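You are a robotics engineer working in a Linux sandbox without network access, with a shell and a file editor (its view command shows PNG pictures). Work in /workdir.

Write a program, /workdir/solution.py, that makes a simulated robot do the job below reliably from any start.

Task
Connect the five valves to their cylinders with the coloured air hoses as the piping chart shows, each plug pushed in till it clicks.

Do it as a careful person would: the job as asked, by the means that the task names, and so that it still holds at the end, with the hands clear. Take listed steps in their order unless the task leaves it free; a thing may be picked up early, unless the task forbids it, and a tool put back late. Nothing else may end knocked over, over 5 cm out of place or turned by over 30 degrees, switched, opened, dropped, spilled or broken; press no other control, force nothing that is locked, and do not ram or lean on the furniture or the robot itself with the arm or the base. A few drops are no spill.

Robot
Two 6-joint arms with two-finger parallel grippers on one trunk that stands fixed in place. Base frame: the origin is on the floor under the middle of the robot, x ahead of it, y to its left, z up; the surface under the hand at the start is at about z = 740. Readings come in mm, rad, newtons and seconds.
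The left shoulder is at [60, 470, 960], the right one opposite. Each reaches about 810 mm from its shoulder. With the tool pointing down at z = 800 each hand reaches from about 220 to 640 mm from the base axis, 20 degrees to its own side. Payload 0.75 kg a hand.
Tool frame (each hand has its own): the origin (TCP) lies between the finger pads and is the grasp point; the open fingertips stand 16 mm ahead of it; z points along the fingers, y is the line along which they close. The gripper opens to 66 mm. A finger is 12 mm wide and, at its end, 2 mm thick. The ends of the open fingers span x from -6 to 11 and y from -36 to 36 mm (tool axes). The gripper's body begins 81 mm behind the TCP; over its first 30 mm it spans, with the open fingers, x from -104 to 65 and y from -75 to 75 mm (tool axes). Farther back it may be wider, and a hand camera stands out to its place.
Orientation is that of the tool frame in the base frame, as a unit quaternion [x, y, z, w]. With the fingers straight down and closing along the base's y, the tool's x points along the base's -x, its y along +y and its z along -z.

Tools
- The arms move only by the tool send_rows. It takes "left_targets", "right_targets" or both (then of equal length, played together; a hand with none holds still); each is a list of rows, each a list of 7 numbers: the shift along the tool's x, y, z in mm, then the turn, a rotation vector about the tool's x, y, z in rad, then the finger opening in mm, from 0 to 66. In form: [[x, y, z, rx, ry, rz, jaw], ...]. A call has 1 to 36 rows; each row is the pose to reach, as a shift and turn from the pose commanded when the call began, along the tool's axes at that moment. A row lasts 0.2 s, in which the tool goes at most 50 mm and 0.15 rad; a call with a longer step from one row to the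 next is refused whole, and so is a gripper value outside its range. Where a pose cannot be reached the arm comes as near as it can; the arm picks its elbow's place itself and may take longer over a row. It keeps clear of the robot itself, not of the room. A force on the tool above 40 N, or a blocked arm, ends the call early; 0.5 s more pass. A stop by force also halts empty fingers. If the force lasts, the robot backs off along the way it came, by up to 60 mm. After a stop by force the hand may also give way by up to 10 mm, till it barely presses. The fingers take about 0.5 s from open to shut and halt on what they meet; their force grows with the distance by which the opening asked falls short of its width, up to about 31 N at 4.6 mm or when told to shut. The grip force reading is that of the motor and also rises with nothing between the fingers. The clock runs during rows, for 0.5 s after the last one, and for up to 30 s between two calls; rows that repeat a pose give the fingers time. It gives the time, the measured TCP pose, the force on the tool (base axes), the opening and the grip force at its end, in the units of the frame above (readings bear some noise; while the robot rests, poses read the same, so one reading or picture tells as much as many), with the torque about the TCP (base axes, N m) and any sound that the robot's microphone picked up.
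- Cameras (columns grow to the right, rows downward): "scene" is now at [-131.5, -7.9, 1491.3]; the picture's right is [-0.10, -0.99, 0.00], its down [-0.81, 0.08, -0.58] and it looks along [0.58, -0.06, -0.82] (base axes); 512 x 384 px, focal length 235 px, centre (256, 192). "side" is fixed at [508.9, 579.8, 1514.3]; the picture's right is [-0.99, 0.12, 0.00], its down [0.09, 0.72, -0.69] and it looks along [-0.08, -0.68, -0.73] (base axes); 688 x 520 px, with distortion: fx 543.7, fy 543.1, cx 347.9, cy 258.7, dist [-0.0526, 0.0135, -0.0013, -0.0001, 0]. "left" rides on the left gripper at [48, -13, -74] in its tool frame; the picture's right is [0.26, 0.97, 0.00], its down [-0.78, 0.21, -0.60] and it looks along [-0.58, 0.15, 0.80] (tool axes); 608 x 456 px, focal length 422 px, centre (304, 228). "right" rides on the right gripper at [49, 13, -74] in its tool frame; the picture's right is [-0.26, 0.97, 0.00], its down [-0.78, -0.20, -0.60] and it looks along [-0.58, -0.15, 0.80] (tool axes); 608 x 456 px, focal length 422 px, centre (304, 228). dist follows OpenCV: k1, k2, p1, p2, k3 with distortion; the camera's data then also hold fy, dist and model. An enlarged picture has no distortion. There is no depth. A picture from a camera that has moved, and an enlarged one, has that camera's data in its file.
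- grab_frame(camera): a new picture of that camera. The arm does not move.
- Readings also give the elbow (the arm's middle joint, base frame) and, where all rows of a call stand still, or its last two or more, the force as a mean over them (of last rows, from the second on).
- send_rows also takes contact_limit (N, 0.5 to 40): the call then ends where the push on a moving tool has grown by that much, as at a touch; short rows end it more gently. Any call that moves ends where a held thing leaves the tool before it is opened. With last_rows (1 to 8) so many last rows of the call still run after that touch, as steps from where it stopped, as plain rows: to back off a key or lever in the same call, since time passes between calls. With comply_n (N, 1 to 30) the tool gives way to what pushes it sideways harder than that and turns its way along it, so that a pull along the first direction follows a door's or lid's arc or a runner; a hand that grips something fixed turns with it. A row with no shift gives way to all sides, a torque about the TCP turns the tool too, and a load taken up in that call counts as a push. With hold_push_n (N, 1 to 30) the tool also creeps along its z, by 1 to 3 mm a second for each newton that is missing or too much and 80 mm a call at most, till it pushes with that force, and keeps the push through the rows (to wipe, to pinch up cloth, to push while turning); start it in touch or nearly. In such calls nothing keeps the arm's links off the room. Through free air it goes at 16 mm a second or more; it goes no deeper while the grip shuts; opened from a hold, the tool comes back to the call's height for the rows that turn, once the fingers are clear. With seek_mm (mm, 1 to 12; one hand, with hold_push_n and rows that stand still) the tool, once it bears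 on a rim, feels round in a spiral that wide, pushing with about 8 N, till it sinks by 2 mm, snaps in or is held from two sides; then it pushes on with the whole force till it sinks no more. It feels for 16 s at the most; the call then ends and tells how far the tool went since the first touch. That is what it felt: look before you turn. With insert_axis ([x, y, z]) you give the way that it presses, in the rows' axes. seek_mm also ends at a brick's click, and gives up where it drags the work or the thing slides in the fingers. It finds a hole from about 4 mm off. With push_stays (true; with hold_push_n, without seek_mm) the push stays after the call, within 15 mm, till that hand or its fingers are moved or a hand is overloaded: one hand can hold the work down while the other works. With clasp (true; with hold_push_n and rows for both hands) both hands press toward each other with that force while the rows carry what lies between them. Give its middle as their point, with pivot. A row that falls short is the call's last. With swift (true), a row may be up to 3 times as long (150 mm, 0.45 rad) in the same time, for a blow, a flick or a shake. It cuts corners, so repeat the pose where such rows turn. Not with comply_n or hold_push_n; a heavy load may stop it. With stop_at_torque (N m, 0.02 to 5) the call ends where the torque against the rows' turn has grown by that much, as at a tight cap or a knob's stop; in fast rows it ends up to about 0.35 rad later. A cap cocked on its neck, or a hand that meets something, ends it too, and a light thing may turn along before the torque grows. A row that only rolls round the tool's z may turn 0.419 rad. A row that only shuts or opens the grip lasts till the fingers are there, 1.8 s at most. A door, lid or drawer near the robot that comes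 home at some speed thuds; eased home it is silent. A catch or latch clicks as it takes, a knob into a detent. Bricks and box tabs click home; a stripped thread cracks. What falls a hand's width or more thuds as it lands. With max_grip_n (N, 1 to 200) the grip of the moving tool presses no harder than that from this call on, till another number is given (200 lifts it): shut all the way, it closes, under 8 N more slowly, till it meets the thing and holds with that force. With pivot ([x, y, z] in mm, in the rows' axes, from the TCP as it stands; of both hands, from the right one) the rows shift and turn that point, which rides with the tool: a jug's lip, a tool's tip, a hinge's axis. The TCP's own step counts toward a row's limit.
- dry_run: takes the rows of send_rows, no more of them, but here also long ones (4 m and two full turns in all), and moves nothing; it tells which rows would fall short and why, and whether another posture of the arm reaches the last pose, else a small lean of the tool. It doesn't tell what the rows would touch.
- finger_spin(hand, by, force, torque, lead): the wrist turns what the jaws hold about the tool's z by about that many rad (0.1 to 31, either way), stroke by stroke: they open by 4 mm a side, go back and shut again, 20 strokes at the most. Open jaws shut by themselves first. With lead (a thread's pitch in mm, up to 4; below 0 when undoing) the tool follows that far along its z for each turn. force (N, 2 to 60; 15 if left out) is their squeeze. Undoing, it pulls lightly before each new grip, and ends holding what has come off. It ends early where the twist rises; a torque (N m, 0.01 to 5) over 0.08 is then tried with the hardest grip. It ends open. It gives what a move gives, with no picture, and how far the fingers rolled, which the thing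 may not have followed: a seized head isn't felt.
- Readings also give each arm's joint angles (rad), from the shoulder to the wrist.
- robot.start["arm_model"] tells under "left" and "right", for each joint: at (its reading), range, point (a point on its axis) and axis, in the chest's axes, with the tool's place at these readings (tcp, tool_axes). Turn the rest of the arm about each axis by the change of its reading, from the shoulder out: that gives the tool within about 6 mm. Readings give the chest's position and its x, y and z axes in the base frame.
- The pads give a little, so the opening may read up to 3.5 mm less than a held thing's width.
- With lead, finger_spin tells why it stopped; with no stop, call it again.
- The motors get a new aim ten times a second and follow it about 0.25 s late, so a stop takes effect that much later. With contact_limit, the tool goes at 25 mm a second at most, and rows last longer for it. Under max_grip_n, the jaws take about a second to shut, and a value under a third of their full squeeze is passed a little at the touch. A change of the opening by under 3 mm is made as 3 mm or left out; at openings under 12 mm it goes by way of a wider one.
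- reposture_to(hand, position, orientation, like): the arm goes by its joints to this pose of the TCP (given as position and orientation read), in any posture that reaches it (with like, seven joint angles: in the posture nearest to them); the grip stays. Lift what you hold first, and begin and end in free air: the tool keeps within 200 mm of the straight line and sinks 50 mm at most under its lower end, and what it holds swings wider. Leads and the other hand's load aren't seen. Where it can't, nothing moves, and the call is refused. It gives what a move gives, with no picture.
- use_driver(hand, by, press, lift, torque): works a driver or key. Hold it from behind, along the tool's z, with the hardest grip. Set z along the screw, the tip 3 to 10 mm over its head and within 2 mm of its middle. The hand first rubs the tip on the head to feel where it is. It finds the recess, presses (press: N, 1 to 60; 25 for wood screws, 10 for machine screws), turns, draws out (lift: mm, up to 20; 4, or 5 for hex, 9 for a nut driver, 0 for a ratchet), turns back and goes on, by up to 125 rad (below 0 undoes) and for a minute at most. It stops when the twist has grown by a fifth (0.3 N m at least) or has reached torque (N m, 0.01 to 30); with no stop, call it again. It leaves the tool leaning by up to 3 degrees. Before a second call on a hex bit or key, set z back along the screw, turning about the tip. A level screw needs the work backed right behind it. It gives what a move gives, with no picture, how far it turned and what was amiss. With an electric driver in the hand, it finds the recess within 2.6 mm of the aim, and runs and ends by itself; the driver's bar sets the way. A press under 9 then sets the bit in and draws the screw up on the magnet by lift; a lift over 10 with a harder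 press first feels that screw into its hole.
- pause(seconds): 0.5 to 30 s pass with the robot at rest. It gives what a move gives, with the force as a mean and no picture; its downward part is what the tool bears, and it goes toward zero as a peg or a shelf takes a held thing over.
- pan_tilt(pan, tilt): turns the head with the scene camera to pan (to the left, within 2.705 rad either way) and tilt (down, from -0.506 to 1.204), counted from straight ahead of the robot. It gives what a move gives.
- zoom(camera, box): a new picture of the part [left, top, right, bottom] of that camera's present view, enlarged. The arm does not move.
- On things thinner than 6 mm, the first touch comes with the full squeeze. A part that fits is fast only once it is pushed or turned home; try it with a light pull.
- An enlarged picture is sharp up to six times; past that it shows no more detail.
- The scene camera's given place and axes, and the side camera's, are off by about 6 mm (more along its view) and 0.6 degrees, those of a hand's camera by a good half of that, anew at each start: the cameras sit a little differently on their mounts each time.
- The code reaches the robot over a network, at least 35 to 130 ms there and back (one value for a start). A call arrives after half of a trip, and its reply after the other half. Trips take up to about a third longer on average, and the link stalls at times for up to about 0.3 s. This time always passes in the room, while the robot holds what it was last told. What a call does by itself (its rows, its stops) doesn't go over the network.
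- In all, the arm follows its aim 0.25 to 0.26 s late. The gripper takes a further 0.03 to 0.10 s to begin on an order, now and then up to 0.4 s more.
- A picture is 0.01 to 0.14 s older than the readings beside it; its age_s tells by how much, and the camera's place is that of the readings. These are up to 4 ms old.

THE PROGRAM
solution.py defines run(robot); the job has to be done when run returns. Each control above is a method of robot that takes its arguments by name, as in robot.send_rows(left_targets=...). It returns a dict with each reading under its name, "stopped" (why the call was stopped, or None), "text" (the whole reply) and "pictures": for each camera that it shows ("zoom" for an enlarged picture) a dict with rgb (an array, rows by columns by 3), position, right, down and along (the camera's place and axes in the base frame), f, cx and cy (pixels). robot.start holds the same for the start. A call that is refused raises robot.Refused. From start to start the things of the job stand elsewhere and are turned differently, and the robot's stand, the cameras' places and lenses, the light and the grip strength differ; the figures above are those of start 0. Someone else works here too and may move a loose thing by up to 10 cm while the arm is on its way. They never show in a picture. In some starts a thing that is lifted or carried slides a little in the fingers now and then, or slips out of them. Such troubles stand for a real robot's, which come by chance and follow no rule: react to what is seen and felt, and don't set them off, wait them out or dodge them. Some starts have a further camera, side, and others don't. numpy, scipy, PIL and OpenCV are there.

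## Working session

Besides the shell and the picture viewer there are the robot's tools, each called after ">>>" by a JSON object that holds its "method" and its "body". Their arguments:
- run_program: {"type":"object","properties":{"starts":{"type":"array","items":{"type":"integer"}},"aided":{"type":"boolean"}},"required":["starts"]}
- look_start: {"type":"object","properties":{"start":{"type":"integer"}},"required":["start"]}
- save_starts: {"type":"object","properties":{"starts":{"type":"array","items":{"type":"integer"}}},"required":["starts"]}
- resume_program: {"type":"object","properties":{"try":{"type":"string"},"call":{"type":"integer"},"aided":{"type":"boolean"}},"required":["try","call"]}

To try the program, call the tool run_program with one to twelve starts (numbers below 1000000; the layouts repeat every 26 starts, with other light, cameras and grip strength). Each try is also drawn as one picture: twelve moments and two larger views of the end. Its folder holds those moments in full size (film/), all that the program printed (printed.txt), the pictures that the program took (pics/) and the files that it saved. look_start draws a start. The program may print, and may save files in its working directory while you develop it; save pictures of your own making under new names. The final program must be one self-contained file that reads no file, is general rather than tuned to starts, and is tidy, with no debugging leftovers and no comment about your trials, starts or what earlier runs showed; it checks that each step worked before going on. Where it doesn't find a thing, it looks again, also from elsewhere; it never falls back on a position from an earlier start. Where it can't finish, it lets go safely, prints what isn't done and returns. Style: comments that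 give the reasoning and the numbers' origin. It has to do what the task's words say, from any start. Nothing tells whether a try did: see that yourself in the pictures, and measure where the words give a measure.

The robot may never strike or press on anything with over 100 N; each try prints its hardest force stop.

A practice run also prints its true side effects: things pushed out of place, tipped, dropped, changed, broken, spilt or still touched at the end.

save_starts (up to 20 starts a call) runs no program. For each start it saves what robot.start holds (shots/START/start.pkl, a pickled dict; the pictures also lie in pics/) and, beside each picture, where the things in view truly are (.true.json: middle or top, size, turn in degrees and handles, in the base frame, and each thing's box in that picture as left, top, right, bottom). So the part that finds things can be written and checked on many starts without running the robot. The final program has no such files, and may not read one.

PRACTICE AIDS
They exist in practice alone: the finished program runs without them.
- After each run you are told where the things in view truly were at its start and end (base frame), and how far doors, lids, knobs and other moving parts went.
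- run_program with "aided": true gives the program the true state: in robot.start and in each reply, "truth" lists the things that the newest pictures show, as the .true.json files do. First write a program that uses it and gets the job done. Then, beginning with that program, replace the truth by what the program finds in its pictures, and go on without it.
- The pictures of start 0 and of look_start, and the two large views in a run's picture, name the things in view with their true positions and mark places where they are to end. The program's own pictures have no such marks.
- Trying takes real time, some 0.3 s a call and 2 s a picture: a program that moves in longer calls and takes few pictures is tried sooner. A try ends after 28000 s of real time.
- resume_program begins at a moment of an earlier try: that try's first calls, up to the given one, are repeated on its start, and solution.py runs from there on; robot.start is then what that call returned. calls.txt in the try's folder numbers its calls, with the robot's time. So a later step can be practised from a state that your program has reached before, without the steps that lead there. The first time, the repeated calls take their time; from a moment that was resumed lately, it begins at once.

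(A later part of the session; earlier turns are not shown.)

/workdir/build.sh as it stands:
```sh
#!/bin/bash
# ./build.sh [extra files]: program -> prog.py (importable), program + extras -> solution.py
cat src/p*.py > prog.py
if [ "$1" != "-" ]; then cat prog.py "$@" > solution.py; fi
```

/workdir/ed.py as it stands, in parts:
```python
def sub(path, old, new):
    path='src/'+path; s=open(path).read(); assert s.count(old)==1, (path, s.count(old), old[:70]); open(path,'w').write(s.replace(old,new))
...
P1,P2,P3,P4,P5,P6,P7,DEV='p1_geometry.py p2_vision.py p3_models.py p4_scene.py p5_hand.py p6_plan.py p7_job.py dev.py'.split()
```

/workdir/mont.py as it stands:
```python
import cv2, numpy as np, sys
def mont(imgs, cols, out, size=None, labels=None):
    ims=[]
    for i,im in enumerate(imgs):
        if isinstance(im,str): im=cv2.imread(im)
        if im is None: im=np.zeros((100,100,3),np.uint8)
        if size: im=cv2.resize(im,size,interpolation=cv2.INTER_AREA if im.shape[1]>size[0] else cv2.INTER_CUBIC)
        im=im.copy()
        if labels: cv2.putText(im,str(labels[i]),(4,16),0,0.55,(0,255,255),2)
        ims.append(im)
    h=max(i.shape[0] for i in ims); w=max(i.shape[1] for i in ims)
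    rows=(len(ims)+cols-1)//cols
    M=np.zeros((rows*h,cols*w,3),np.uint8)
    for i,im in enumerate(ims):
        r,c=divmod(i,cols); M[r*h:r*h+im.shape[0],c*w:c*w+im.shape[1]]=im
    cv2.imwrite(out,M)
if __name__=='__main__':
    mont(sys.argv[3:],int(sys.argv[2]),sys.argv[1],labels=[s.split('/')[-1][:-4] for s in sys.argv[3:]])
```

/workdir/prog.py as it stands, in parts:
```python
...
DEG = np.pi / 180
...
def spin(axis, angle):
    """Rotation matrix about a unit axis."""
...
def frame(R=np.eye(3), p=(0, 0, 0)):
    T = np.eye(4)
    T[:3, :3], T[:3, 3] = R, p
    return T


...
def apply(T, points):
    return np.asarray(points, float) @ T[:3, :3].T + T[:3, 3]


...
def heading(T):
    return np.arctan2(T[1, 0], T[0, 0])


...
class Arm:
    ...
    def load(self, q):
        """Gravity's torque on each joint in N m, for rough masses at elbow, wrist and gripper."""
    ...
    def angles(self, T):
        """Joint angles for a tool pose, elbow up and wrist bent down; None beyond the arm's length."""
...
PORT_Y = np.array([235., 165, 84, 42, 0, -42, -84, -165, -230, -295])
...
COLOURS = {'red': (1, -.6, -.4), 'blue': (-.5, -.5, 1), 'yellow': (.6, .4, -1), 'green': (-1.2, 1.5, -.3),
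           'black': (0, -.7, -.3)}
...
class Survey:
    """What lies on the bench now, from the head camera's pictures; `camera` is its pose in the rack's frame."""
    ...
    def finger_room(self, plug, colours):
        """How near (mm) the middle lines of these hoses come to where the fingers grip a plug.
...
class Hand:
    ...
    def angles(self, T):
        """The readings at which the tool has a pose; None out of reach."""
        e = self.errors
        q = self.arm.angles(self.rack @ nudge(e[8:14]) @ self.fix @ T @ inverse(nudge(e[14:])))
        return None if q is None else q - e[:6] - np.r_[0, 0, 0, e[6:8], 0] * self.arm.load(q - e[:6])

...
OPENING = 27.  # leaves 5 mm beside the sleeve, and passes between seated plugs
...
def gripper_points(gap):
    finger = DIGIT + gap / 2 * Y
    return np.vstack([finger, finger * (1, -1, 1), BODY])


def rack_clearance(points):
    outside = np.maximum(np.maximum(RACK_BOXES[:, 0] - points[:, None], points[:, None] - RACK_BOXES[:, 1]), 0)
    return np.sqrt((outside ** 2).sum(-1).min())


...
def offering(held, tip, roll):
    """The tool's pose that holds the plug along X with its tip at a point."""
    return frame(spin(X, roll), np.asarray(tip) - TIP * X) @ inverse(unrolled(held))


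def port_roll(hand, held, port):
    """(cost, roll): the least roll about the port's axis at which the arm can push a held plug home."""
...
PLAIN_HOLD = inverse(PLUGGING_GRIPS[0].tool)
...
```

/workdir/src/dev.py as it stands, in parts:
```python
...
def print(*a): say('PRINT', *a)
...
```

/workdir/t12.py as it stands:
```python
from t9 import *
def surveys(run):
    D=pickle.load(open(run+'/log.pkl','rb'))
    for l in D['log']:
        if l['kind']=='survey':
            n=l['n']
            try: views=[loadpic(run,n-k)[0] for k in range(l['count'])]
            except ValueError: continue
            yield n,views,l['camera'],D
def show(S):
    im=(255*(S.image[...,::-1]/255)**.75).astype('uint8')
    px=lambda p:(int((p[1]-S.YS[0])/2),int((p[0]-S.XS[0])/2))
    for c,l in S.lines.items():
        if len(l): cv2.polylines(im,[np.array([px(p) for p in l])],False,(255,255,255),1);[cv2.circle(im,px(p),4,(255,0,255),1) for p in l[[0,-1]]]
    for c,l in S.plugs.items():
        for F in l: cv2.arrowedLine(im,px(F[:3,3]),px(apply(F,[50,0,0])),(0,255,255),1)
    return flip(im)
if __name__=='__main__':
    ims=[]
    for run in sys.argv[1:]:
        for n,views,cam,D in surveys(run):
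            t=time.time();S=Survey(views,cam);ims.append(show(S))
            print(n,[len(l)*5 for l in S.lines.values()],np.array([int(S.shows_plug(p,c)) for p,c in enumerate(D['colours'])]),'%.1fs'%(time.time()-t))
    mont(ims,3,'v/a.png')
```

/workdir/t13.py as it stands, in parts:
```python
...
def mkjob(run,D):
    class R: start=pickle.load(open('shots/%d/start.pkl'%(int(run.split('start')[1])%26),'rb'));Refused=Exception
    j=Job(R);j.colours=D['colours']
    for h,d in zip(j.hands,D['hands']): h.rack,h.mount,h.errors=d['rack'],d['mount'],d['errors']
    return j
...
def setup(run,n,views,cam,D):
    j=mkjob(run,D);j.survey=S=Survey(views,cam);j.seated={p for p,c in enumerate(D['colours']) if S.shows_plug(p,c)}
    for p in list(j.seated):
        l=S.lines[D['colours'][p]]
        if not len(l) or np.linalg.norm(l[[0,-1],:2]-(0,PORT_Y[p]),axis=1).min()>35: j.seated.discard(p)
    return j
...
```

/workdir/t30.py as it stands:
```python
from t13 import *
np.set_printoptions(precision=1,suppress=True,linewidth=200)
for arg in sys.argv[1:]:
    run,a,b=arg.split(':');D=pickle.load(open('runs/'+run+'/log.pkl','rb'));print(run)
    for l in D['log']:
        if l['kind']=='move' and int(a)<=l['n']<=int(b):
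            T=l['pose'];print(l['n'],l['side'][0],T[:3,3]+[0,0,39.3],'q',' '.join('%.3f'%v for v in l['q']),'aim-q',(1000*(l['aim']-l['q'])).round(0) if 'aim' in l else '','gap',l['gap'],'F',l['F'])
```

```bash
cd /workdir && cat > t31.py <<'E'
from t13 import *
import json,glob
np.set_printoptions(precision=2,suppress=True,linewidth=200)
run='runs/028_start20'
D=pickle.load(open(run+'/log.pkl','rb'));j=mkjob(run,D);h=j.hands[1]
print(h.arm.range.T); print(h.rack[:3,3], heading(h.rack)/DEG)
for lean,x,z in ((41.6,7.3,7),(42.3,8.1,6.6),(40,6,11)):
    R=PLAIN_HOLD.copy()
    a=(lean-40)*DEG
    held=frame(spin(Y,-a)@R[:3,:3],(x,0,z))
    print('lean',lean,port_roll(h,held,9), held[:3,0])
    for roll in (0,-8,8,-16,16,-24,24,-32,32):
        Ts=[offering(held,(xx,PORT_Y[9],0),roll*DEG) for xx in (-55,14)]
        print('  ',roll,[h.angles(T) for T in Ts],'%.1f'%rack_clearance(apply(Ts[1],gripper_points(OPENING))))
E
python3 t31.py; python3 - <<'E'
import json,glob,collections
for s in range(26):
    t=json.load(open(glob.glob('/workdir/shots/%d/pics/*scene.true.json'%s)[0]))
    t=t['things'] if isinstance(t,dict) and 'things' in t else t
    if s==0: print([x['name'] for x in t] if isinstance(t,list) else t.keys())
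    break
E
```

```text
[[-3.05 -1.82  0.03 -3.05 -1.83 -3.05]
 [ 3.05  1.22  3.11  3.05  2.2   3.05]]
[ 526.38 -138.03  779.3 ] -0.6073314134137693
lean 41.6 (np.float64(47.6456801543967), np.float64(0.4188790204786391)) [-0.78  0.    0.62]
   0 [array([ 0.16,  0.35,  2.38, -2.76,  0.28,  2.9 ]), array([ 0.13,  0.47,  2.11, -2.52,  0.14,  2.63])] 2.1
   -8 [array([ 0.24,  0.37,  2.36, -2.29,  0.35,  2.42]), array([ 0.19,  0.48,  2.1 , -1.96,  0.25,  2.03])] 2.1
   8 [array([ 0.08,  0.36,  2.39,  2.95,  0.29, -2.81]), array([ 0.06,  0.47,  2.12,  2.7 ,  0.15, -2.57])] 2.1
   -16 [array([ 0.32,  0.4 ,  2.34, -2.  ,  0.46,  2.13]), array([ 0.26,  0.51,  2.08, -1.76,  0.38,  1.81])] 0.0
   16 [array([-0.  ,  0.37,  2.39,  2.53,  0.38, -2.39]), array([-0.  ,  0.49,  2.13,  2.21,  0.27, -2.06])] 2.1
   -24 [array([ 0.39,  0.43,  2.3 , -1.84,  0.58,  1.95]), array([ 0.31,  0.54,  2.05, -1.68,  0.52,  1.69])] 0.0
   24 [array([-0.08,  0.4 ,  2.38,  2.28,  0.5 , -2.14]), array([-0.07,  0.51,  2.12,  2.04,  0.41, -1.85])] 2.1
   -32 [array([ 0.45,  0.48,  2.27, -1.74,  0.71,  1.84]), array([ 0.37,  0.58,  2.02, -1.63,  0.66,  1.6 ])] 0.0
   32 [array([-0.16,  0.45,  2.37,  2.13,  0.63, -1.99]), array([-0.13,  0.55,  2.11,  1.95,  0.55, -1.74])] 2.1
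lean 42.3 None [-0.79  0.    0.61]
   0 [array([ 0.16,  0.35,  2.37, -2.74,  0.26,  2.87]), array([ 0.13,  0.47,  2.1 , -2.43,  0.12,  2.53])] 1.3
   -8 [array([ 0.24,  0.37,  2.35, -2.24,  0.33,  2.37]), array([ 0.19,  0.48,  2.09, -1.87,  0.24,  1.95])] 1.3
   8 [array([ 0.08,  0.35,  2.38,  2.92,  0.27, -2.78]), array([ 0.06,  0.47,  2.11,  2.61,  0.13, -2.48])] 1.3
   -16 [array([ 0.32,  0.39,  2.33, -1.96,  0.44,  2.09]), array([ 0.26,  0.51,  2.07, -1.71,  0.38,  1.75])] 0.0
   16 [array([-0.01,  0.37,  2.38,  2.48,  0.36, -2.35]), array([-0.  ,  0.49,  2.11,  2.13,  0.26, -1.98])] 1.3
   -24 [array([ 0.39,  0.43,  2.29, -1.8 ,  0.57,  1.92]), array([ 0.31,  0.54,  2.04, -1.63,  0.52,  1.64])] 0.0
   24 [array([-0.08,  0.4 ,  2.37,  2.24,  0.49, -2.1 ]), array([-0.07,  0.51,  2.11,  1.98,  0.4 , -1.8 ])] 1.3
   -32 [array([ 0.45,  0.48,  2.26, -1.71,  0.71,  1.8 ]), array([ 0.37,  0.59,  2.01, -1.6 ,  0.66,  1.57])] 0.0
   32 [array([-0.16,  0.45,  2.36,  2.1 ,  0.62, -1.96]), array([-0.13,  0.55,  2.1 ,  1.91,  0.54, -1.7 ])] 1.3
lean 40 (np.float64(29.002127411620634), np.float64(-0.2792526803190927)) [-0.77  0.    0.64]
   0 [array([ 0.17,  0.35,  2.41, -2.8 ,  0.33,  2.94]), array([ 0.13,  0.46,  2.15, -2.65,  0.19,  2.76])] 5.7
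   -8 [array([ 0.25,  0.36,  2.39, -2.37,  0.38,  2.51]), array([ 0.2 ,  0.47,  2.13, -2.11,  0.27,  2.19])] 5.7
   8 [array([ 0.08,  0.35,  2.42,  2.99,  0.34, -2.85]), array([ 0.06,  0.46,  2.16,  2.83,  0.2 , -2.69])] 5.7
   -16 [array([ 0.33,  0.39,  2.36, -2.08,  0.48,  2.21]), array([ 0.26,  0.5 ,  2.11, -1.88,  0.4 ,  1.93])] 5.7
   16 [array([-0.  ,  0.37,  2.42,  2.61,  0.42, -2.46]), array([-0.  ,  0.47,  2.16,  2.35,  0.3 , -2.2 ])] 5.7
   -24 [array([ 0.4 ,  0.43,  2.33, -1.91,  0.6 ,  2.03]), array([ 0.32,  0.53,  2.08, -1.76,  0.53,  1.78])] 0.0
   24 [array([-0.08,  0.4 ,  2.41,  2.36,  0.53, -2.22]), array([-0.07,  0.5 ,  2.15,  2.14,  0.43, -1.96])] 5.7
   -32 [array([ 0.46,  0.48,  2.3 , -1.79,  0.73,  1.9 ]), array([ 0.37,  0.57,  2.05, -1.7 ,  0.66,  1.67])] 0.0
   32 [array([-0.16,  0.44,  2.4 ,  2.2 ,  0.66, -2.06]), array([-0.13,  0.54,  2.14,  2.04,  0.56, -1.82])] 5.7
['red air hose', 'red hose plug', 'red hose plug', 'blue air hose', 'blue hose plug', 'blue hose plug', 'yellow air hose', 'yellow hose plug', 'yellow hose plug', 'black air hose', 'black hose plug', 'black hose plug', 'green air hose', 'green hose plug', 'green hose plug']
```

```bash
cd /workdir && grep -n -A14 "^RACK_BOXES" src/p3_models.py; python3 - <<'E'
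import json,glob,collections
for s in range(26):
    out={}
    for f in glob.glob('/workdir/shots/%d/pics/*.true.json'%s):
        t=json.load(open(f)); t=t['things'] if isinstance(t,dict) and 'things' in t else t
        for x in t:
            if 'hose' not in x['name']: out[x['name'][:22]]=[round(v) for v in (x.get('centre') or x.get('middle') or x.get('top'))[:2]]
    print(s,out)
E
grep -h "rack" runs/02[68]_start*/dev.txt | grep -v align | head -30
```

```text
235:RACK_BOXES = np.array([box((4, 80), (-335, 275), (-40, -31)), box((4, 80), (-108, 108), (-31, 60))]
236-                      + [box(xs, (y - half, y + half), (-31, top - 25 * (name == 'LIFT')))
237-                         for port, (name, y) in enumerate(zip(PORTS, PORT_Y)) if port not in VALVES
238-                         for xs, half, top in (((4, 52), 23, 135), ((18, 38), 10, 165))])
0 {}
1 {}
2 {}
3 {}
4 {'red tape gun': [409, 427]}
5 {}
6 {}
7 {}
8 {'red tape gun': [408, 427]}
9 {'red tape gun': [459, 427]}
10 {}
11 {}
12 {}
13 {}
14 {}
15 {}
16 {'red tape gun': [409, 377]}
17 {'red tape gun': [459, 427]}
18 {}
19 {'red tape gun': [459, 427]}
20 {}
21 {}
22 {}
23 {'piping chart': [798, -119]}
24 {}
25 {}
```

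```bash
cd /workdir && python3 - <<'E'
import glob,pickle,numpy as np
seen={}
for f in sorted(glob.glob('runs/02[2-8]_start*/log.pkl')):
    s=int(f.split('start')[1].split('/')[0])%26
    try:
        D=pickle.load(open(f,'rb'));seen[s]=D['hands'][0]['rack'][:2,3].round(-1)
    except Exception as e: pass
print({k:tuple(map(int,v)) for k,v in sorted(seen.items())})
E
sed -n '/^# ---.*rack/,$p' src/p3_models.py | sed -n 1,200p | tail -95
```

```text
{0: (530, -30), 1: (530, -30), 2: (540, -40), 3: (530, -80), 4: (480, -30), 5: (530, -80), 6: (540, -80), 7: (540, -20), 8: (490, -30), 9: (530, -30), 10: (530, -30), 11: (530, -40), 12: (480, -80), 13: (530, -30), 14: (530, -30), 15: (530, -20), 16: (490, -80), 17: (530, -30), 18: (480, -80), 19: (530, -30), 20: (530, -140), 21: (530, -30), 22: (490, -80), 23: (540, -30), 24: (530, -30)}
```

```bash
cd /workdir && sed -i 's/spin(Y,-a)/spin(Y,a)/' t31.py && python3 t31.py | cut -c1-150; grep -n "def _feel" -A6 src/dev.py; grep -n "lean" src/dev.py | cut -c1-220
```

```text
[[-3.05 -1.82  0.03 -3.05 -1.83 -3.05]
 [ 3.05  1.22  3.11  3.05  2.2   3.05]]
[ 526.38 -138.03  779.3 ] -0.6073314134137693
lean 41.6 (np.float64(39.73629267828918), np.float64(-0.2792526803190927)) [-0.75  0.    0.66]
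   0 [array([ 0.17,  0.37,  2.41, -2.83,  0.38,  2.97]), array([ 0.13,  0.48,  2.15, -2.73,  0.23,  2.84])] 2.1
   -8 [array([ 0.25,  0.38,  2.39, -2.44,  0.42,  2.58]), array([ 0.2 ,  0.49,  2.13, -2.24,  0.3 ,  2.32])] 2.1
   8 [array([ 0.08,  0.37,  2.42,  3.03,  0.39, -2.88]), array([ 0.07,  0.48,  2.16,  2.91,  0.24, -2.77])] 2.1
   -16 [array([ 0.32,  0.41,  2.37, -2.17,  0.51,  2.3 ]), array([ 0.26,  0.51,  2.11, -1.99,  0.41,  2.03])] 2.1
   16 [array([ 0.  ,  0.39,  2.42,  2.68,  0.46, -2.53]), array([ 0.  ,  0.49,  2.16,  2.47,  0.33, -2.31])] 2.1
   -24 [array([ 0.39,  0.44,  2.34, -1.98,  0.62,  2.1 ]), array([ 0.31,  0.54,  2.09, -1.85,  0.54,  1.86])] 0.0
   24 [array([-0.07,  0.42,  2.42,  2.43,  0.56, -2.28]), array([-0.06,  0.52,  2.15,  2.24,  0.45, -2.05])] 2.1
   -32 [array([ 0.45,  0.49,  2.3 , -1.86,  0.74,  1.96]), array([ 0.37,  0.59,  2.05, -1.77,  0.67,  1.74])] 0.0
   32 [array([-0.15,  0.46,  2.4 ,  2.27,  0.68, -2.12]), array([-0.12,  0.55,  2.14,  2.12,  0.58, -1.89])] 2.1
lean 42.3 None [-0.74  0.    0.67]
   0 [array([ 0.17,  0.37,  2.41, -2.84,  0.39,  2.98]), array([ 0.13,  0.48,  2.15, -2.76,  0.25,  2.86])] 1.2
   -8 [array([ 0.25,  0.38,  2.4 , -2.47,  0.44,  2.61]), array([ 0.2 ,  0.49,  2.14, -2.29,  0.31,  2.36])] 1.2
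   8 [array([ 0.09,  0.37,  2.42,  3.04,  0.41, -2.89]), array([ 0.07,  0.48,  2.16,  2.93,  0.26, -2.79])] 1.2
   -16 [array([ 0.32,  0.41,  2.37, -2.2 ,  0.52,  2.32]), array([ 0.26,  0.51,  2.12, -2.03,  0.42,  2.07])] 1.2
   16 [array([ 0.01,  0.39,  2.43,  2.7 ,  0.48, -2.55]), array([ 0.  ,  0.49,  2.16,  2.51,  0.34, -2.35])] 1.2
   -24 [array([ 0.39,  0.45,  2.34, -2.01,  0.63,  2.12]), array([ 0.31,  0.55,  2.09, -1.88,  0.54,  1.89])] 0.0
   24 [array([-0.07,  0.42,  2.42,  2.46,  0.58, -2.31]), array([-0.06,  0.52,  2.16,  2.28,  0.45, -2.08])] 1.2
   -32 [array([ 0.45,  0.5 ,  2.31, -1.88,  0.75,  1.98]), array([ 0.37,  0.59,  2.06, -1.8 ,  0.67,  1.76])] 0.0
   32 [array([-0.14,  0.46,  2.41,  2.29,  0.69, -2.14]), array([-0.12,  0.55,  2.15,  2.15,  0.58, -1.92])] 1.2
lean 40 (np.float64(29.002127411620634), np.float64(-0.2792526803190927)) [-0.77  0.    0.64]
   0 [array([ 0.17,  0.35,  2.41, -2.8 ,  0.33,  2.94]), array([ 0.13,  0.46,  2.15, -2.65,  0.19,  2.76])] 5.7
   -8 [array([ 0.25,  0.36,  2.39, -2.37,  0.38,  2.51]), array([ 0.2 ,  0.47,  2.13, -2.11,  0.27,  2.19])] 5.7
   8 [array([ 0.08,  0.35,  2.42,  2.99,  0.34, -2.85]), array([ 0.06,  0.46,  2.16,  2.83,  0.2 , -2.69])] 5.7
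   -16 [array([ 0.33,  0.39,  2.36, -2.08,  0.48,  2.21]), array([ 0.26,  0.5 ,  2.11, -1.88,  0.4 ,  1.93])] 5.7
   16 [array([-0.  ,  0.37,  2.42,  2.61,  0.42, -2.46]), array([-0.  ,  0.47,  2.16,  2.35,  0.3 , -2.2 ])] 5.7
   -24 [array([ 0.4 ,  0.43,  2.33, -1.91,  0.6 ,  2.03]), array([ 0.32,  0.53,  2.08, -1.76,  0.53,  1.78])] 0.0
   24 [array([-0.08,  0.4 ,  2.41,  2.36,  0.53, -2.22]), array([-0.07,  0.5 ,  2.15,  2.14,  0.43, -1.96])] 5.7
   -32 [array([ 0.46,  0.48,  2.3 , -1.79,  0.73,  1.9 ]), array([ 0.37,  0.57,  2.05, -1.7 ,  0.66,  1.67])] 0.0
   32 [array([-0.16,  0.44,  2.4 ,  2.2 ,  0.66, -2.06]), array([-0.13,  0.54,  2.14,  2.04,  0.56, -1.82])] 5.7
75:def _feel(out, job, hand, view, colour, search):
76-    if 'felt' not in STATE: say(' felt', _held(hand.held), 'share %.2f' % hand.clarity); _save('took', _plugpic(None, hand.mount @ hand.held)); STATE['felt'] = 1
77-_patch(Job, 'feel', _feel)
78-def _sight(out, hand, view, y, wide=0):
79-    im = _img(view); _draw(view, rack_edges, hand.to_camera(), im); _lastfit['rack'] = im
80-    if wide: say(' sight', hand.side, out is not None, numbers(hand.fix)[:3], numbers(hand.fix)[3:] / DEG); _save('cal', im)
81-_patch(Hand, 'sight_rack', _sight)
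72:def _held(held): return 'held %s lean %.1f skew %.1f' % (apply(held, GRIP * X), np.arctan2(held[2, 0], -held[0, 0]) / DEG, np.arcsin(held[1, 0]) / DEG)
73:_patch(Job, 'take', lambda out, job, s: say(' took gap', s.hand.gap, _held(s.hand.held)), lambda job, s: say('TAKE', s.hand.side, s.colour, PORTS[s.port], _desc(s.handle), 'lean %.0f roll %.0f' % (s.grip.lean / DEG, s
```

```bash
cd /workdir && awk -F'[][ ]' '$2>=449 && $2<=471' runs/028_start22/dev.txt | grep -v search | cut -c1-200; python3 t30.py 028_start22:456:466 | cut -c1-150;  awk -F'[][ ]' '$2>=403 && $2<=420' runs/028_start21/dev.txt | cut -c1-200; python3 mont.py v/a.png 3 $(ls runs/028_start22/d*_survey.jpg | sed -n '2,16p')
```

```text
[449 729s] TAKE right yellow VALVE C [-174.4 -170.6  -31.3] yaw -73 pitch 0.0 lean 20 roll 0   crowd 1.00 cost -74
[451 736s]  spot [-174.2 -168.7  -30.2] yaw -76 pitch -0.7 moved [0.2 1.9 1.1]
[453 738s]  spot [-173.8 -168.7  -30.2] yaw -76 pitch -0.8 moved [ 0.4  0.  -0.1]
[460 752s] PRINT Setback with the yellow hose for VALVE C: the fingers shut to 16 mm
[461 754s] LAY [-173.8 -168.7  -30.2] yaw -76 pitch -0.8 
[462 756s]   carried [-176.  -163.8    2.2] err [-2.1  4.   1.5] F [0.6 1.5 2.9]
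[468 767s] heard: thud
[471 767s] TAKE right yellow VALVE C [-182.4  -97.2  -31.3] yaw -93 pitch 0.0 lean 0 roll 0  BARE crowd 0.00 cost -71
028_start22
456 r [-177.7 -164.8   20.3] q 0.887 0.510 2.010 -0.332 0.867 2.419 aim-q [  4.  -6. -20.  -1.   3.   6.] gap 27.0 F [-3.5, -5.1, 3.3]
457 r [-175.4 -162.5   17.8] q 0.887 0.525 1.994 -0.333 0.871 2.421 aim-q [  6.  -5. -21.   1.   0.   5.] gap 26.5 F [-6.2, -7.9, 8.8]
458 r [-174.2 -161.5   17.8] q 0.889 0.528 1.989 -0.339 0.873 2.435 aim-q [  4.  -8. -17.   7.  -2.  -9.] gap 16.1 F [-2.2, -2.1, 9.0]
459 r [-179.  -140.4   20.7] q 0.933 0.554 1.920 -0.312 0.934 2.449 aim-q [ 14. -11. -16.   9.   6.   7.] gap 16.6 F [-1.4, -7.1, 3.4]
460 r [-179.7 -138.6   64.1] q 0.937 0.450 1.910 -0.288 1.045 2.409 aim-q [ -2. -31.  -6.   1.   4.  -6.] gap 16.4 F [3.0, 2.4, -4.1]
461 r [-179.2 -137.7   64. ] q 0.937 0.450 1.910 -0.288 1.040 2.403 aim-q [  0. -15.  -5.  -2.   6.   6.] gap 16.2 F [1.7, -1.5, -2.4]
462 r [-177.7 -157.2   50.4] q 0.899 0.429 2.005 -0.311 0.925 2.403 aim-q [-12.   0.   1.  -8.  -0.   0.] gap 11.6 F [0.6, 1.5, 2.9]
463 r [-177.1 -163.1   29.1] q 0.888 0.486 2.009 -0.325 0.883 2.419 aim-q [ -1. -10.  -2.  -7.  -4.   5.] gap 11.6 F [-1.5, -2.0, 2.3]
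464 r [-176.1 -162.4   23.8] q 0.888 0.502 2.005 -0.330 0.871 2.426 aim-q [ -0. -10.  -8.  -1.   4.  -1.] gap 11.6 F [-2.0, -2.2, 2.3]
465 r [-176.3 -162.6   21. ] q 0.888 0.511 2.004 -0.332 0.867 2.428 aim-q [  0.  -9. -12.   0.   5.  -1.] gap 11.6 F [-3.8, -4.7, 3.2]
466 r [-176.2 -162.8   21.2] q 0.888 0.511 2.003 -0.332 0.869 2.428 aim-q [  1.  -9. -11.   0.   3.  -1.] gap 26.5 F [-1.4, -2.5, -0.1]
[403 613s] TAKE right black LIFT [-166.9 -373.3  -31.3] yaw -73 pitch 0.0 lean 40 roll 0   crowd 0.00 cost -192
[405 620s]     search share 0.67 x [ 6.3  1.1 -3.1] [-12.2  -2.6   0.4]
[405 620s]  spot [-164.  -378.9  -34.4] yaw -73 pitch 2.6 moved [ 2.9 -5.7 -3.1]
[407 622s]     search share 0.79 x [-1.8  0.1  1.9] [-12.3   0.3  -0. ]
[407 622s]  spot [-164.4 -377.1  -32.5] yaw -73 pitch 2.3 moved [-0.4  1.8  1.8]
[413 629s]  took gap 13.5 held [ 5.9  0.  10.4] lean 40.5 skew 0.0
[413 629s] PLUG black LIFT -8.0 far None
[414 629s]     search share 0.40 x [-4.  -0.2  1.2] [-8.   5.3  0.1]
[414 629s] PRINT Setback with the black hose for LIFT: the plug does not show in the fingers
[415 631s] LAY [-164.4 -377.1  -32.5] yaw -73 pitch 2.3 
[416 633s]   carried [-164.3 -376.3   -2.4] err [ 0.4 -0.1  2.6] F [1.3 1.  2.5]
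```

View /workdir/v/a.png

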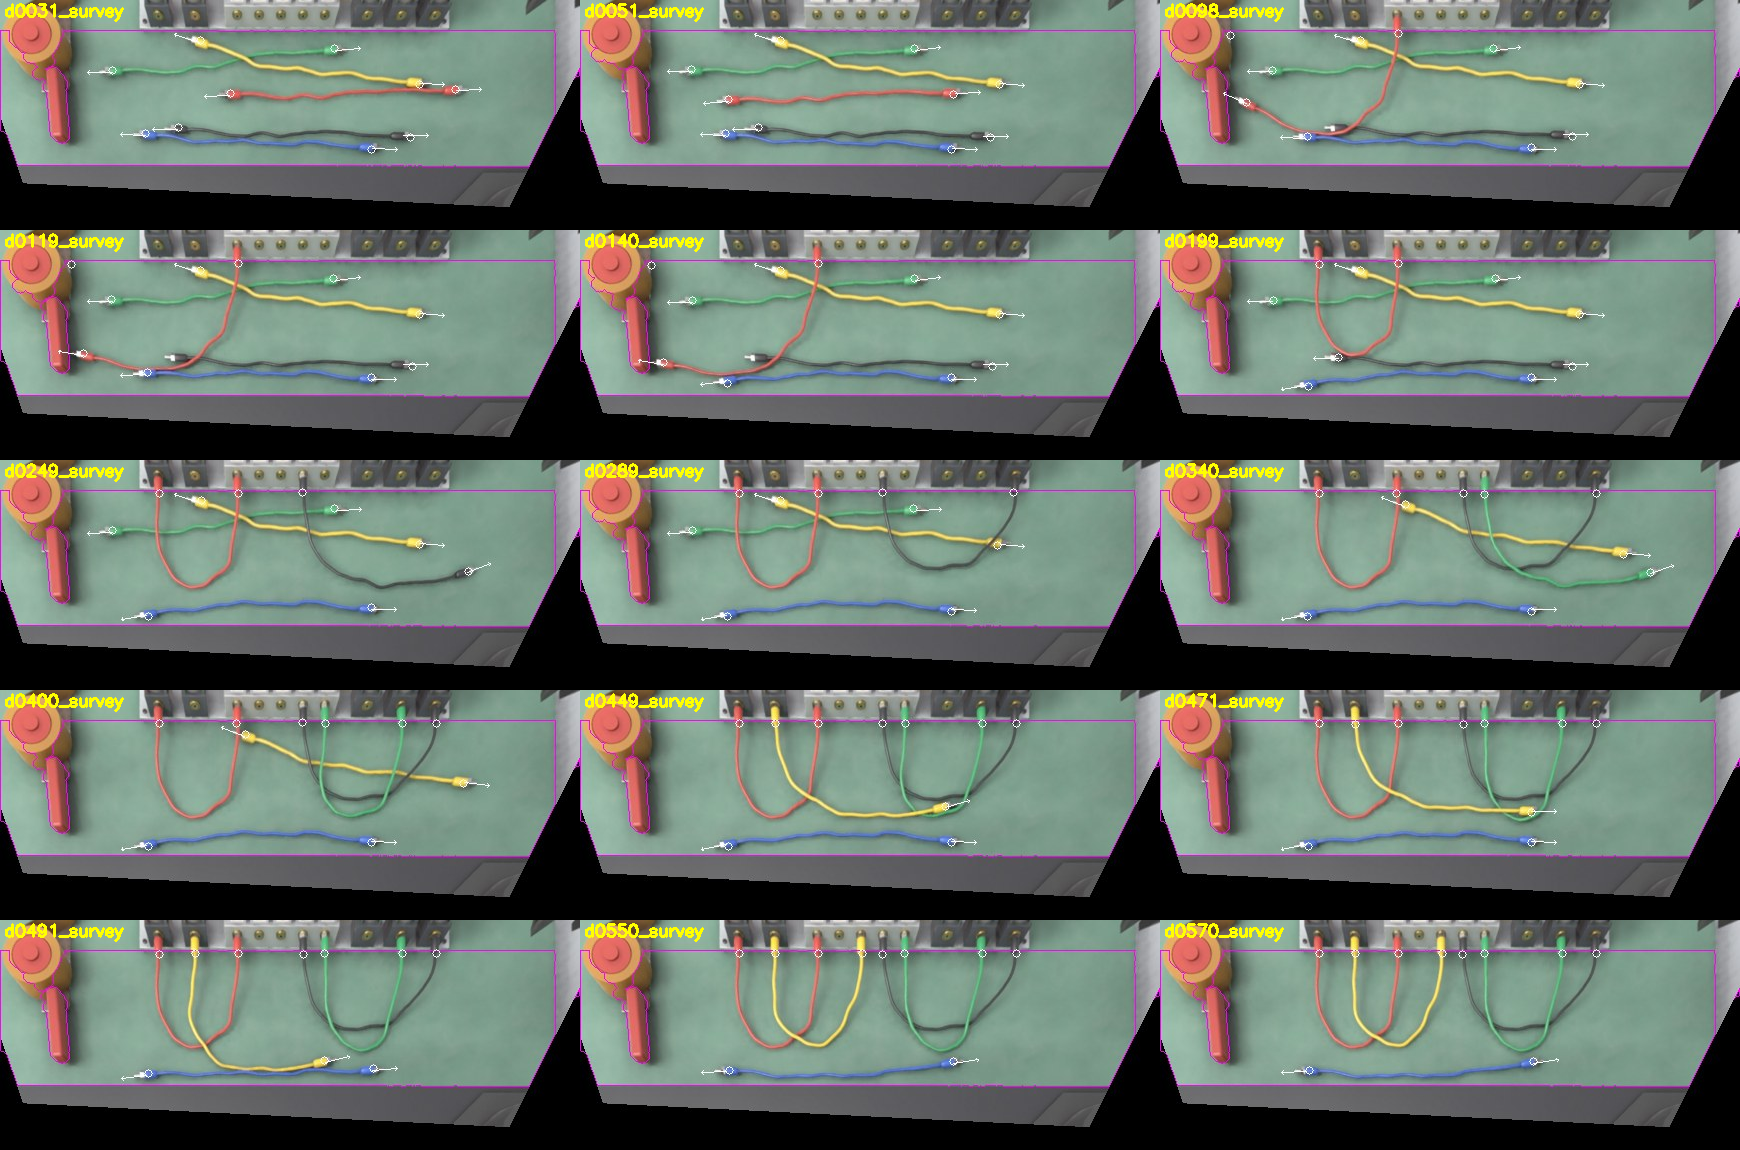

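```bash
cd /workdir && cat src/p4_scene.py
```

```text
# ---------------------------------------------------------------- the head camera

def top_view(views, to_camera, xs, ys, z):
    """The pictures laid on a level plane, rows along X and columns along Y, and which one shows each place."""
    grid = np.stack(np.meshgrid(xs, ys, [z], indexing='ij'), -1)[:, :, 0]
    points = apply(to_camera, grid)
    pixels = [view.pixels(points) for view in views]
    margins = np.array([view.margin(uv) for view, uv in zip(views, pixels)])
    source = np.where(margins.max(0) > 1, margins.argmax(0), -1)
    image = np.zeros(grid.shape, np.float32)
    for i, (view, uv) in enumerate(zip(views, pixels)):
        image[source == i] = sample(view.rgb, uv)[source == i]
    return image, source


def locate_rack(views, bench_z):
    """The rack's pose in the base frame and the head camera's in the rack's, or None."""
    camera, height = views[0].pose, bench_z - BENCH
    xs, ys = np.arange(330., 760), np.arange(-650., 600)
    image, _ = top_view(views, inverse(camera), xs, ys, height)
    r, g, b = cv2.split(np.log(image + 10))
    brass = np.clip(np.minimum(r, g) - b - .2, 0, .4)
    # A ring is brass with none above, below or beside it, which a yellow hose cannot mimic.
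    spot = cv2.blur(brass, (15, 15))
    around = [np.roll(spot, k, axis) for axis in (0, 1) for k in (-20, 20)]
    spot = np.clip(spot - np.max(around, 0), 0, .12)
    guesses = []
    for yaw in np.arange(-20, 20.1, 1) * DEG:
        votes = sum(np.roll(spot, np.round([y * np.sin(yaw), -y * np.cos(yaw)]).astype(int), (0, 1)) for y in PORT_Y)
        i, j = np.unravel_index(votes.argmax(), votes.shape)
        guesses.append((votes.max(), yaw, xs[i], ys[j]))
    _, yaw, x, y = max(guesses)
    rough = frame(spin(Z, yaw), (x, y, height))
    # The rack stands level on the bench; the camera is off by some 6 mm and 0.6 degrees.
    place = lambda e: rough @ nudge([e[6], e[7], 0, 0, 0, e[8]])
    prior = np.diag(np.array([6, 6, 10, .6 * DEG, .6 * DEG, .6 * DEG, 30, 30, 5 * DEG]) ** 2)
    fit = Fit(views, rack_edges, lambda e: nudge(e[:6]) @ inverse(camera) @ place(e), prior, [6, 4, 3, 2, 2])
    return (place(fit.x), inverse(fit.pose)) if fit.share > .6 else None


def zoom_tiles(robot, whole, corners):
    """Enlarged pictures, side by side and overlapping, that cover some points of the base frame."""
    uv = whole.pixels(apply(inverse(whole.pose), corners))
    low, high = np.maximum(uv.min(0), 0), np.minimum(uv.max(0), whole.size)
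    height = high[1] - low[1]
    width = min(height * 4 / 3, high[0] - low[0])
    count = int(np.ceil((high[0] - low[0] - 20) / (width - 20)))
    boxes = [[left, low[1], left + width, high[1]] for left in np.linspace(low[0], high[0] - width, count)]
    return [zoom(robot, 'scene', b) for b in boxes]


def grab(robot, camera):
    return View(robot.grab_frame(camera=camera)['pictures'][camera])


def zoom(robot, camera, edges):
    return View(robot.zoom(camera=camera, box=[int(round(e)) for e in edges])['pictures']['zoom'])


def sheets(view, column):
    """Boxes round the upper part of the sheets of warm white paper in a picture, those near a column first."""
    r, g, b = cv2.split(np.log(view.rgb + 10))
    bright = np.minimum(g, b) > np.percentile(g, 95) - .45
    warmth = r - b - np.percentile((r - b)[bright], 25)
    found = []
    for rank, mask in enumerate([bright & (warmth > level) for level in (.07, .11, .04)]
                                + [g > np.percentile(g, 95) - .15]):
        mask = cv2.morphologyEx(np.uint8(mask), cv2.MORPH_OPEN, np.ones((2, 2)))
        for outline in cv2.findContours(mask, cv2.RETR_EXTERNAL, cv2.CHAIN_APPROX_SIMPLE)[0]:
            x, y, w, h = cv2.boundingRect(outline)
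            if 60 < min(w, h) and max(w, h) < 220:
                edges = np.clip([x - 5, y - 3, x + w + 5, y + (w + 10) * .75 - 3], 0, np.tile(view.size, 2))
                found.append((abs(x + w / 2 - column) > w, rank, tuple(edges)))
    return [edges for _, _, edges in sorted(found)]


# The shares of red, green and blue that each of the chart's inks takes from the paper.
INKS = {'red': (.2, .75, .72), 'blue': (.77, .6, .15), 'yellow': (.08, .22, .8), 'green': (.8, .4, .62),
        'black': (.82, .8, .78)}


def read_chart(view):
    """The hose colour for each port, or None.

    The chart draws the ten parts as a row of boxes in the order in which they stand on the rack,
    and each hose as a line of its colour that hangs from two boxes. A cut just under the boxes
    therefore meets ten thin strokes; all cuts that do so vote.
    """
    paper = cv2.blur(cv2.dilate(view.rgb, np.ones((41, 41))), (41, 41))
    ink = 1 - view.rgb / (paper + 1)
    inks = np.array([unit(share) for share in INKS.values()])
    columns, votes = np.arange(view.size[0]), collections.Counter()
    for slope, row in itertools.product(np.arange(-.2, .21, .02), range(0, view.size[1], 3)):
        cut = ink[np.clip(row + slope * (columns - columns.mean()), 0, view.size[1] - 1).astype(int), columns]
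        flips = np.flatnonzero(np.diff(np.r_[0, cut.max(1) > .45, 0])).reshape(-1, 2)
        strokes = [cut[a:b].mean(0) for a, b in flips if 1 < b - a < 13 and cut[a:b].max() > .55]
        if len(strokes) == len(PORTS):
            colours = tuple(list(INKS)[(inks @ stroke).argmax()] for stroke in strokes)
            if len({colours[port] for port in VALVES}) == 5 and all(colours.count(c) == 2 for c in INKS):
                votes[colours] += 1
    colours, count = max(votes.items(), key=lambda vote: vote[1], default=(None, 0))
    return colours if count >= max(3, .7 * votes.total()) else None


class Survey:
    """What lies on the bench now, from the head camera's pictures; `camera` is its pose in the rack's frame."""

    XS, YS = np.arange(-400., 60, 2), np.arange(-600., 560, 2)

    def __init__(self, views, camera):
        self.views, self.T = views, inverse(camera)
        self.image, source = top_view(views, self.T, self.XS, self.YS, LYING)
        self.grid = np.stack(np.meshgrid(self.XS, self.YS, [LYING], indexing='ij'), -1)[:, :, 0]
        self.bench = np.median(self.image[(source >= 0) & (abs(self.grid[..., 0] + 120) < 100)
                                          & (abs(self.grid[..., 1]) < 350)], 0)
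        self.map_bench(source >= 0)
        self.lines = {colour: self.trace(colour) for colour in COLOURS}
        self.plugs = {colour: self.find(colour) for colour in COLOURS}
        self.over = {colour: self.covers(colour) for colour in COLOURS}

    def map_bench(self, seen):
        """Tells open bench, with whatever thin things lie on it, from bulky things and the void round it."""
        r, g, b = cv2.split(np.log((self.image + 10) / (self.bench + 10)))
        green = seen & (abs(g - r) < .14) & (abs(g - b) < .14)
        likes = likeness(self.image, self.bench)
        # Hoses and plugs are under 25 mm thick, and side by side they are still not one colour.
        disc = cv2.getStructuringElement(cv2.MORPH_ELLIPSE, (13, 13))
        thick = lambda mask: cv2.morphologyEx(np.uint8(mask), cv2.MORPH_OPEN, disc) > 0
        self.hoses = {c: (like > .5) & ~thick(like > .5) for c, like in likes.items()}
        bulky = thick(~green & ~np.any(list(self.hoses.values()), 0))
        self.open = ~bulky & (self.grid[..., 0] < 0)
        for c in COLOURS:
            self.hoses[c] &= (cv2.erode(np.uint8(~bulky), np.ones((3, 3))) > 0) & (self.grid[..., 0] < -2)
        rack = (self.grid[..., 0] > -14) & (self.grid[..., 1] > -400) & (self.grid[..., 1] < 340)
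        void = np.minimum.accumulate(bulky)  # all that is before the bench's front edge
        # Each place's distance from things that stand on the bench, and from these or the bench's edges.
        self.things, self.foreign = (cv2.distanceTransform(np.uint8(~bulky | rack | spared), cv2.DIST_L2, 3) * 2
                                     for spared in (void, False))
        self.right_end = self.YS[(green & self.open).sum(0) > 10].min()

    def value(self, image, points):
        """A map's values at points of the rack's frame."""
        uv = np.stack([points[..., 1] - self.YS[0], points[..., 0] - self.XS[0]], -1) / 2 + .5
        return sample(np.float32(image), uv)

    def trace(self, colour):
        """The middle line of what shows of a hose, as points 5 mm apart; it may pass under other hoses."""
        grown = lambda colours, size: cv2.dilate(np.uint8(sum(self.hoses[c] for c in colours)), np.ones((size, size))) > 0
        own = self.hoses[colour] & (self.foreign > 12)
        if colour == 'black':  # the shaded side of any hose looks black
            own &= ~grown(set(COLOURS) - {colour}, 5)
        _, labels, stats, _ = cv2.connectedComponentsWithStats(np.uint8(own))
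        ways = grown(COLOURS, 5)
        points, areas = self.grid[ways], (stats[labels, cv2.CC_STAT_AREA] * own)[ways]
        if not (areas > 40).any():
            return np.zeros((0, 3))
        # The start is the largest piece of the hose; a lone shadow by a foreign thing is not taken for it.
        tree, own, groups = KDTree(points), areas > 8, cv2.connectedComponents(np.uint8(ways))[1][ways]
        sure = own & (self.foreign[ways] > 30)
        end = (areas * (1 + 100 * sure * (groups == np.bincount(groups, sure).argmax()))).argmax()
        graph = tree.sparse_distance_matrix(tree, 3, output_type='coo_matrix').multiply(np.where(own, 1, 12)).tocsr()
        # The place farthest along the hose from any of its points is an end, and from there the other end.
        for _ in range(2):
            cost, before = dijkstra(graph, indices=end, return_predecessors=True)
            gains = np.linalg.norm(points - points[np.maximum(before, 0)], axis=1) * np.where(own, 1, -.4)
            gone = np.zeros(len(points))
            for i in np.argsort(cost)[1:np.isfinite(cost).sum()]:
                gone[i] = gone[before[i]] + gains[i]
            end = gone.argmax()
        path = [end]
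        while before[path[-1]] >= 0:
            path.append(before[path[-1]])
        line = np.array([np.average(points[near], 0, own[near] + .01) for near in tree.query_ball_point(points[path], 9)])
        along = np.r_[0, np.linalg.norm(np.diff(line, axis=0), axis=1).cumsum()]
        return np.array([np.interp(np.arange(0, along[-1] + 1, 5), along, values) for values in line.T]).T

    def covers(self, colour):
        """The hoses that lie on top of this one: where they pass, its colour is missing from its line."""
        line, others = self.lines[colour], set(COLOURS) - {colour}
        line = np.linspace(line[:-1], line[1:], 3, endpoint=False).reshape(-1, 3)
        if len(line):
            shown = ~np.any([self.hoses[c] for c in others], 0) if colour == 'black' else self.hoses[colour]
            line = line[self.value(shown, line) < .3]
        return {c for c in others if (np.linalg.norm(line[:, None] - self.lines[c], axis=2) < 6).any()}

    def find(self, colour):
        """The loose plugs of a colour, best first; one that shows less clearly counts only at an end of its hose."""
        core = (cv2.blur(np.float32(self.hoses[colour]), (5, 5)) > .7) & (self.things > 12) & (self.grid[..., 0] < -18)
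        plugs = []
        for view in self.views:
            like = likeness(view.rgb, self.bench)[colour]
            for score, plug in find_plugs(view, self.T, like, self.grid[core], np.arange(0, 360, 6) * DEG):
                margin = view.margin(view.pixels(apply(self.T @ plug, [[-40, 0, 0], [25, 0, 0]]))).min()
                plugs.append((score + min(margin, 0) / 50, plug))
        kept, line = [], self.lines[colour]
        for score, plug in sorted(plugs, key=lambda found: -found[0]):
            sleeve = apply(plug, GRIP * X)
            ends = [end for end in (line, line[::-1]) if len(line) > 12 and np.linalg.norm(end[0] - sleeve) < 28]
            if ends and (ends[0][0] - ends[0][10]) @ plug[:3, 0] < 0:  # a plug points away from its hose
                plug = plug @ frame(spin(Z, np.pi), 2 * GRIP * X)
            if score > (1 if ends else 1.25) and all(np.linalg.norm(sleeve - apply(k, GRIP * X)) > 22 for k in kept):
                kept.append(plug)
        return kept

    def shows_plug(self, port, colour):
        """Whether a port holds a sleeve of the colour. Black is told by the brass that it hides under the bore."""
        alongs, height = ((HEX_FRONT,), -6.5) if colour == 'black' else (range(-20, -3, 2), 0)
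        points = apply(self.T @ seat(port), list(itertools.product(alongs, (-3, 0, 3), (height,))))
        view = max(self.views, key=lambda view: view.margin(view.pixels(points)).min())
        rgb = sample(view.rgb, view.pixels(points))
        r, g, b = np.log(rgb.mean(0) + 10)
        return min(r, g) - b < .1 if colour == 'black' else likeness(rgb, self.bench)[colour].mean() > .25

    def clearance(self, points):
        """The least distance of points from the foreign things on the bench and from the bench's right end.

        Such things are taken to be up to 70 mm high and to fill all that they cover in the picture.
        """
        low = points[points[:, 2] < BENCH + 70]
        eye = inverse(self.T)[:3, 3]
        shadows = eye + (low - eye) * ((LYING - eye[2]) / (low[:, 2:] - eye[2]))
        return min(self.value(self.things, shadows).min() if len(low) else 99, points[:, 1].min() - self.right_end)

    def near(self, point, colours):
        """How near these hoses come to a point."""
        return np.linalg.norm(np.vstack([self.lines[c] for c in colours] + [1000 * Z]) - point, axis=1).min()

    def finger_room(self, plug, colours):
        """How near (mm) the middle lines of these hoses come to where the fingers grip a plug.

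        Another plug counts as two hoses side by side, and the fingers are narrow along the plug.
        """
        flanks = np.mgrid[-18:19:6, -5:6:10, 0:1].reshape(3, -1).T
        others = [self.lines[c] for c in colours] + [apply(p, flanks) for c in colours for p in self.plugs[c]]
        others = apply(inverse(plug), np.vstack(others + [1000 * Z])) - GRIP * X
        others[:, 0] = np.maximum(abs(others[:, 0]) - 5, 0) * 2
        return np.linalg.norm(others, axis=1).min()
```

```bash
cd /workdir && cat > t32.py <<'E'
from t13 import *
for arg in sys.argv[1:]:
    run,want,col=arg.split(':');run='runs/'+run
    for n,views,cam,D in surveys(run):
        if n!=int(want): continue
        j=setup(run,n,views,cam,D);S=j.survey
        for p in S.plugs[col]: print(n,p[:2,3].round(),{c:round(S.finger_room(p,[c])) for c in COLOURS if c!=col})
        print({c:(len(S.lines[c]),S.lines[c][[0,-1],:2].round().tolist(),[q[:2,3].round().tolist() for q in S.plugs[c]]) for c in COLOURS})
E
python3 t32.py 028_start22:98:red 028_start22:119:red 028_start21:313:red 028_start24:394:red
```

```text
98 [-148.  388.] {'blue': 209, 'yellow': 313, 'green': 68, 'black': 7}
{'red': (91, [[-144.0, 387.0], [-8.0, 84.0]], [[-148.0, 388.0]]), 'blue': (92, [[-235.0, -184.0], [-213.0, 266.0]], [[-239.0, -183.0], [-216.0, 269.0]]), 'yellow': (92, [[-108.0, -278.0], [-21.0, 158.0]], [[-108.0, -278.0], [-26.0, 164.0]]), 'green': (92, [[-80.0, 336.0], [-37.0, -108.0]], [[-41.0, -112.0], [-84.0, 336.0]]), 'black': (169, [[-212.0, -264.0], [-11.0, 418.0]], [[-210.0, -248.0]])}
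119 [-192.  394.] {'blue': 196, 'yellow': 385, 'green': 109, 'black': 10}
{'red': (92, [[-188.0, 393.0], [-7.0, 83.0]], [[-192.0, 394.0]]), 'blue': (92, [[-235.0, -184.0], [-225.0, 266.0]], [[-239.0, -183.0], [-230.0, 269.0]]), 'yellow': (92, [[-108.0, -278.0], [-21.0, 158.0]], [[-108.0, -278.0], [-25.0, 164.0]]), 'green': (92, [[-79.0, 336.0], [-37.0, -107.0]], [[-41.0, -112.0], [-84.0, 336.0]]), 'black': (179, [[-212.0, -264.0], [-9.0, 417.0]], [[-210.0, -248.0]])}
313 [-193.  408.] {'blue': 128, 'yellow': 407, 'green': 892, 'black': 12}
{'red': (91, [[-188.0, 407.0], [-7.0, 86.0]], [[-193.0, 408.0]]), 'blue': (92, [[-260.0, 332.0], [-247.0, -117.0]], [[-264.0, 333.0], [-250.0, -122.0]]), 'yellow': (91, [[-7.0, 172.0], [-9.0, -1.0]], []), 'green': (91, [[-7.0, -90.0], [-7.0, -244.0]], []), 'black': (170, [[-192.0, -237.0], [-12.0, 425.0]], [[-189.0, -235.0]])}
394 [-180.  407.] {'blue': 460, 'yellow': 391, 'green': 871, 'black': 8}
{'red': (91, [[-174.0, 409.0], [-8.0, 86.0]], [[-180.0, 407.0]]), 'blue': (92, [[-263.0, -294.0], [-268.0, 155.0]], [[-267.0, -294.0], [-265.0, 159.0]]), 'yellow': (90, [[-7.0, -2.0], [-7.0, 173.0]], []), 'green': (91, [[-8.0, -242.0], [-11.0, -89.0]], []), 'black': (192, [[-203.0, -336.0], [-9.0, 419.0]], [[-204.0, -337.0], [-196.0, 115.0]])}
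```

```bash
cd /workdir && cat t12.py | head -30; cat > t33.py <<'E'
from t13 import *
import glob
bad=0;tot=0
for run in sys.argv[1:]:
    out=[]
    for n,views,cam,D in surveys(run):
        S=Survey(views,cam);tot+=1
        L={c:len(S.lines[c]) for c in COLOURS}
        w=['%s:%d'%(c[:3],l) for c,l in L.items() if l>98 or l<80]
        if w: out.append('%d %s'%(n,','.join(w)));bad+=1
    print(run[5:],' | '.join(out))
print(bad,tot)
E
(python3 t33.py runs/028_start{13,14,15,16,17,18} > o1.txt &) ; python3 t33.py runs/028_start{19,20,21,22,23,24} > o2.txt; sleep 5; cat o1.txt o2.txt
```

```text
from t9 import *
def surveys(run):
    D=pickle.load(open(run+'/log.pkl','rb'))
    for l in D['log']:
        if l['kind']=='survey':
            n=l['n']
            try: views=[loadpic(run,n-k)[0] for k in range(l['count'])]
            except ValueError: continue
            yield n,views,l['camera'],D
def show(S):
    im=(255*(S.image[...,::-1]/255)**.75).astype('uint8')
    px=lambda p:(int((p[1]-S.YS[0])/2),int((p[0]-S.XS[0])/2))
    for c,l in S.lines.items():
        if len(l): cv2.polylines(im,[np.array([px(p) for p in l])],False,(255,255,255),1);[cv2.circle(im,px(p),4,(255,0,255),1) for p in l[[0,-1]]]
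    for c,l in S.plugs.items():
        for F in l: cv2.arrowedLine(im,px(F[:3,3]),px(apply(F,[50,0,0])),(0,255,255),1)
    return flip(im)
if __name__=='__main__':
    ims=[]
    for run in sys.argv[1:]:
        for n,views,cam,D in surveys(run):
            t=time.time();S=Survey(views,cam);ims.append(show(S))
            print(n,[len(l)*5 for l in S.lines.values()],np.array([int(S.shows_plug(p,c)) for p,c in enumerate(D['colours'])]),'%.1fs'%(time.time()-t))
    mont(ims,3,'v/a.png')
028_start13 230 bla:194 | 251 bla:191
028_start14 
028_start15 
028_start16 
028_start17 164 gre:67
028_start18 98 bla:187 | 119 bla:180
5 90
028_start19 389 bla:194
028_start20 203 bla:61
028_start21 313 bla:170
028_start22 98 bla:169 | 119 bla:179 | 140 bla:182
028_start23 
028_start24 394 bla:192
7 105
```

```bash
cd /workdir && cat ed.py && python3 - <<'E'
from ed import *
sub(P4,"""        if colour == 'black':  # the shaded side of any hose looks black
            own &= ~grown(set(COLOURS) - {colour}, 5)
""","""        if colour == 'black':  # the shaded side of any hose looks black, and so does the shadow by a bulky thing
            own &= ~grown(set(COLOURS) - {colour}, 5) & (self.things > 26)
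""")
E
./build.sh - ; (python3 t33.py runs/028_start{13,18,19} > o1.txt &) ; python3 t33.py runs/028_start{21,22,24} > o2.txt; sleep 5; cat o1.txt o2.txt
```

```text
def sub(path, old, new):
    path='src/'+path; s=open(path).read(); assert s.count(old)==1, (path, s.count(old), old[:70]); open(path,'w').write(s.replace(old,new))
def cut(path, start, end, new):
    path='src/'+path; s=open(path).read(); assert s.count(start)==1,(path,s.count(start),start); a=s.index(start); b=len(s) if end is None else s.index(end,a+1); open(path,'w').write(s[:a]+new+s[b:])
P1,P2,P3,P4,P5,P6,P7,DEV='p1_geometry.py p2_vision.py p3_models.py p4_scene.py p5_hand.py p6_plan.py p7_job.py dev.py'.split()
028_start13 
028_start18 98 bla:78
028_start19 
1 45
028_start21 
028_start22 
028_start24 
0 51
```

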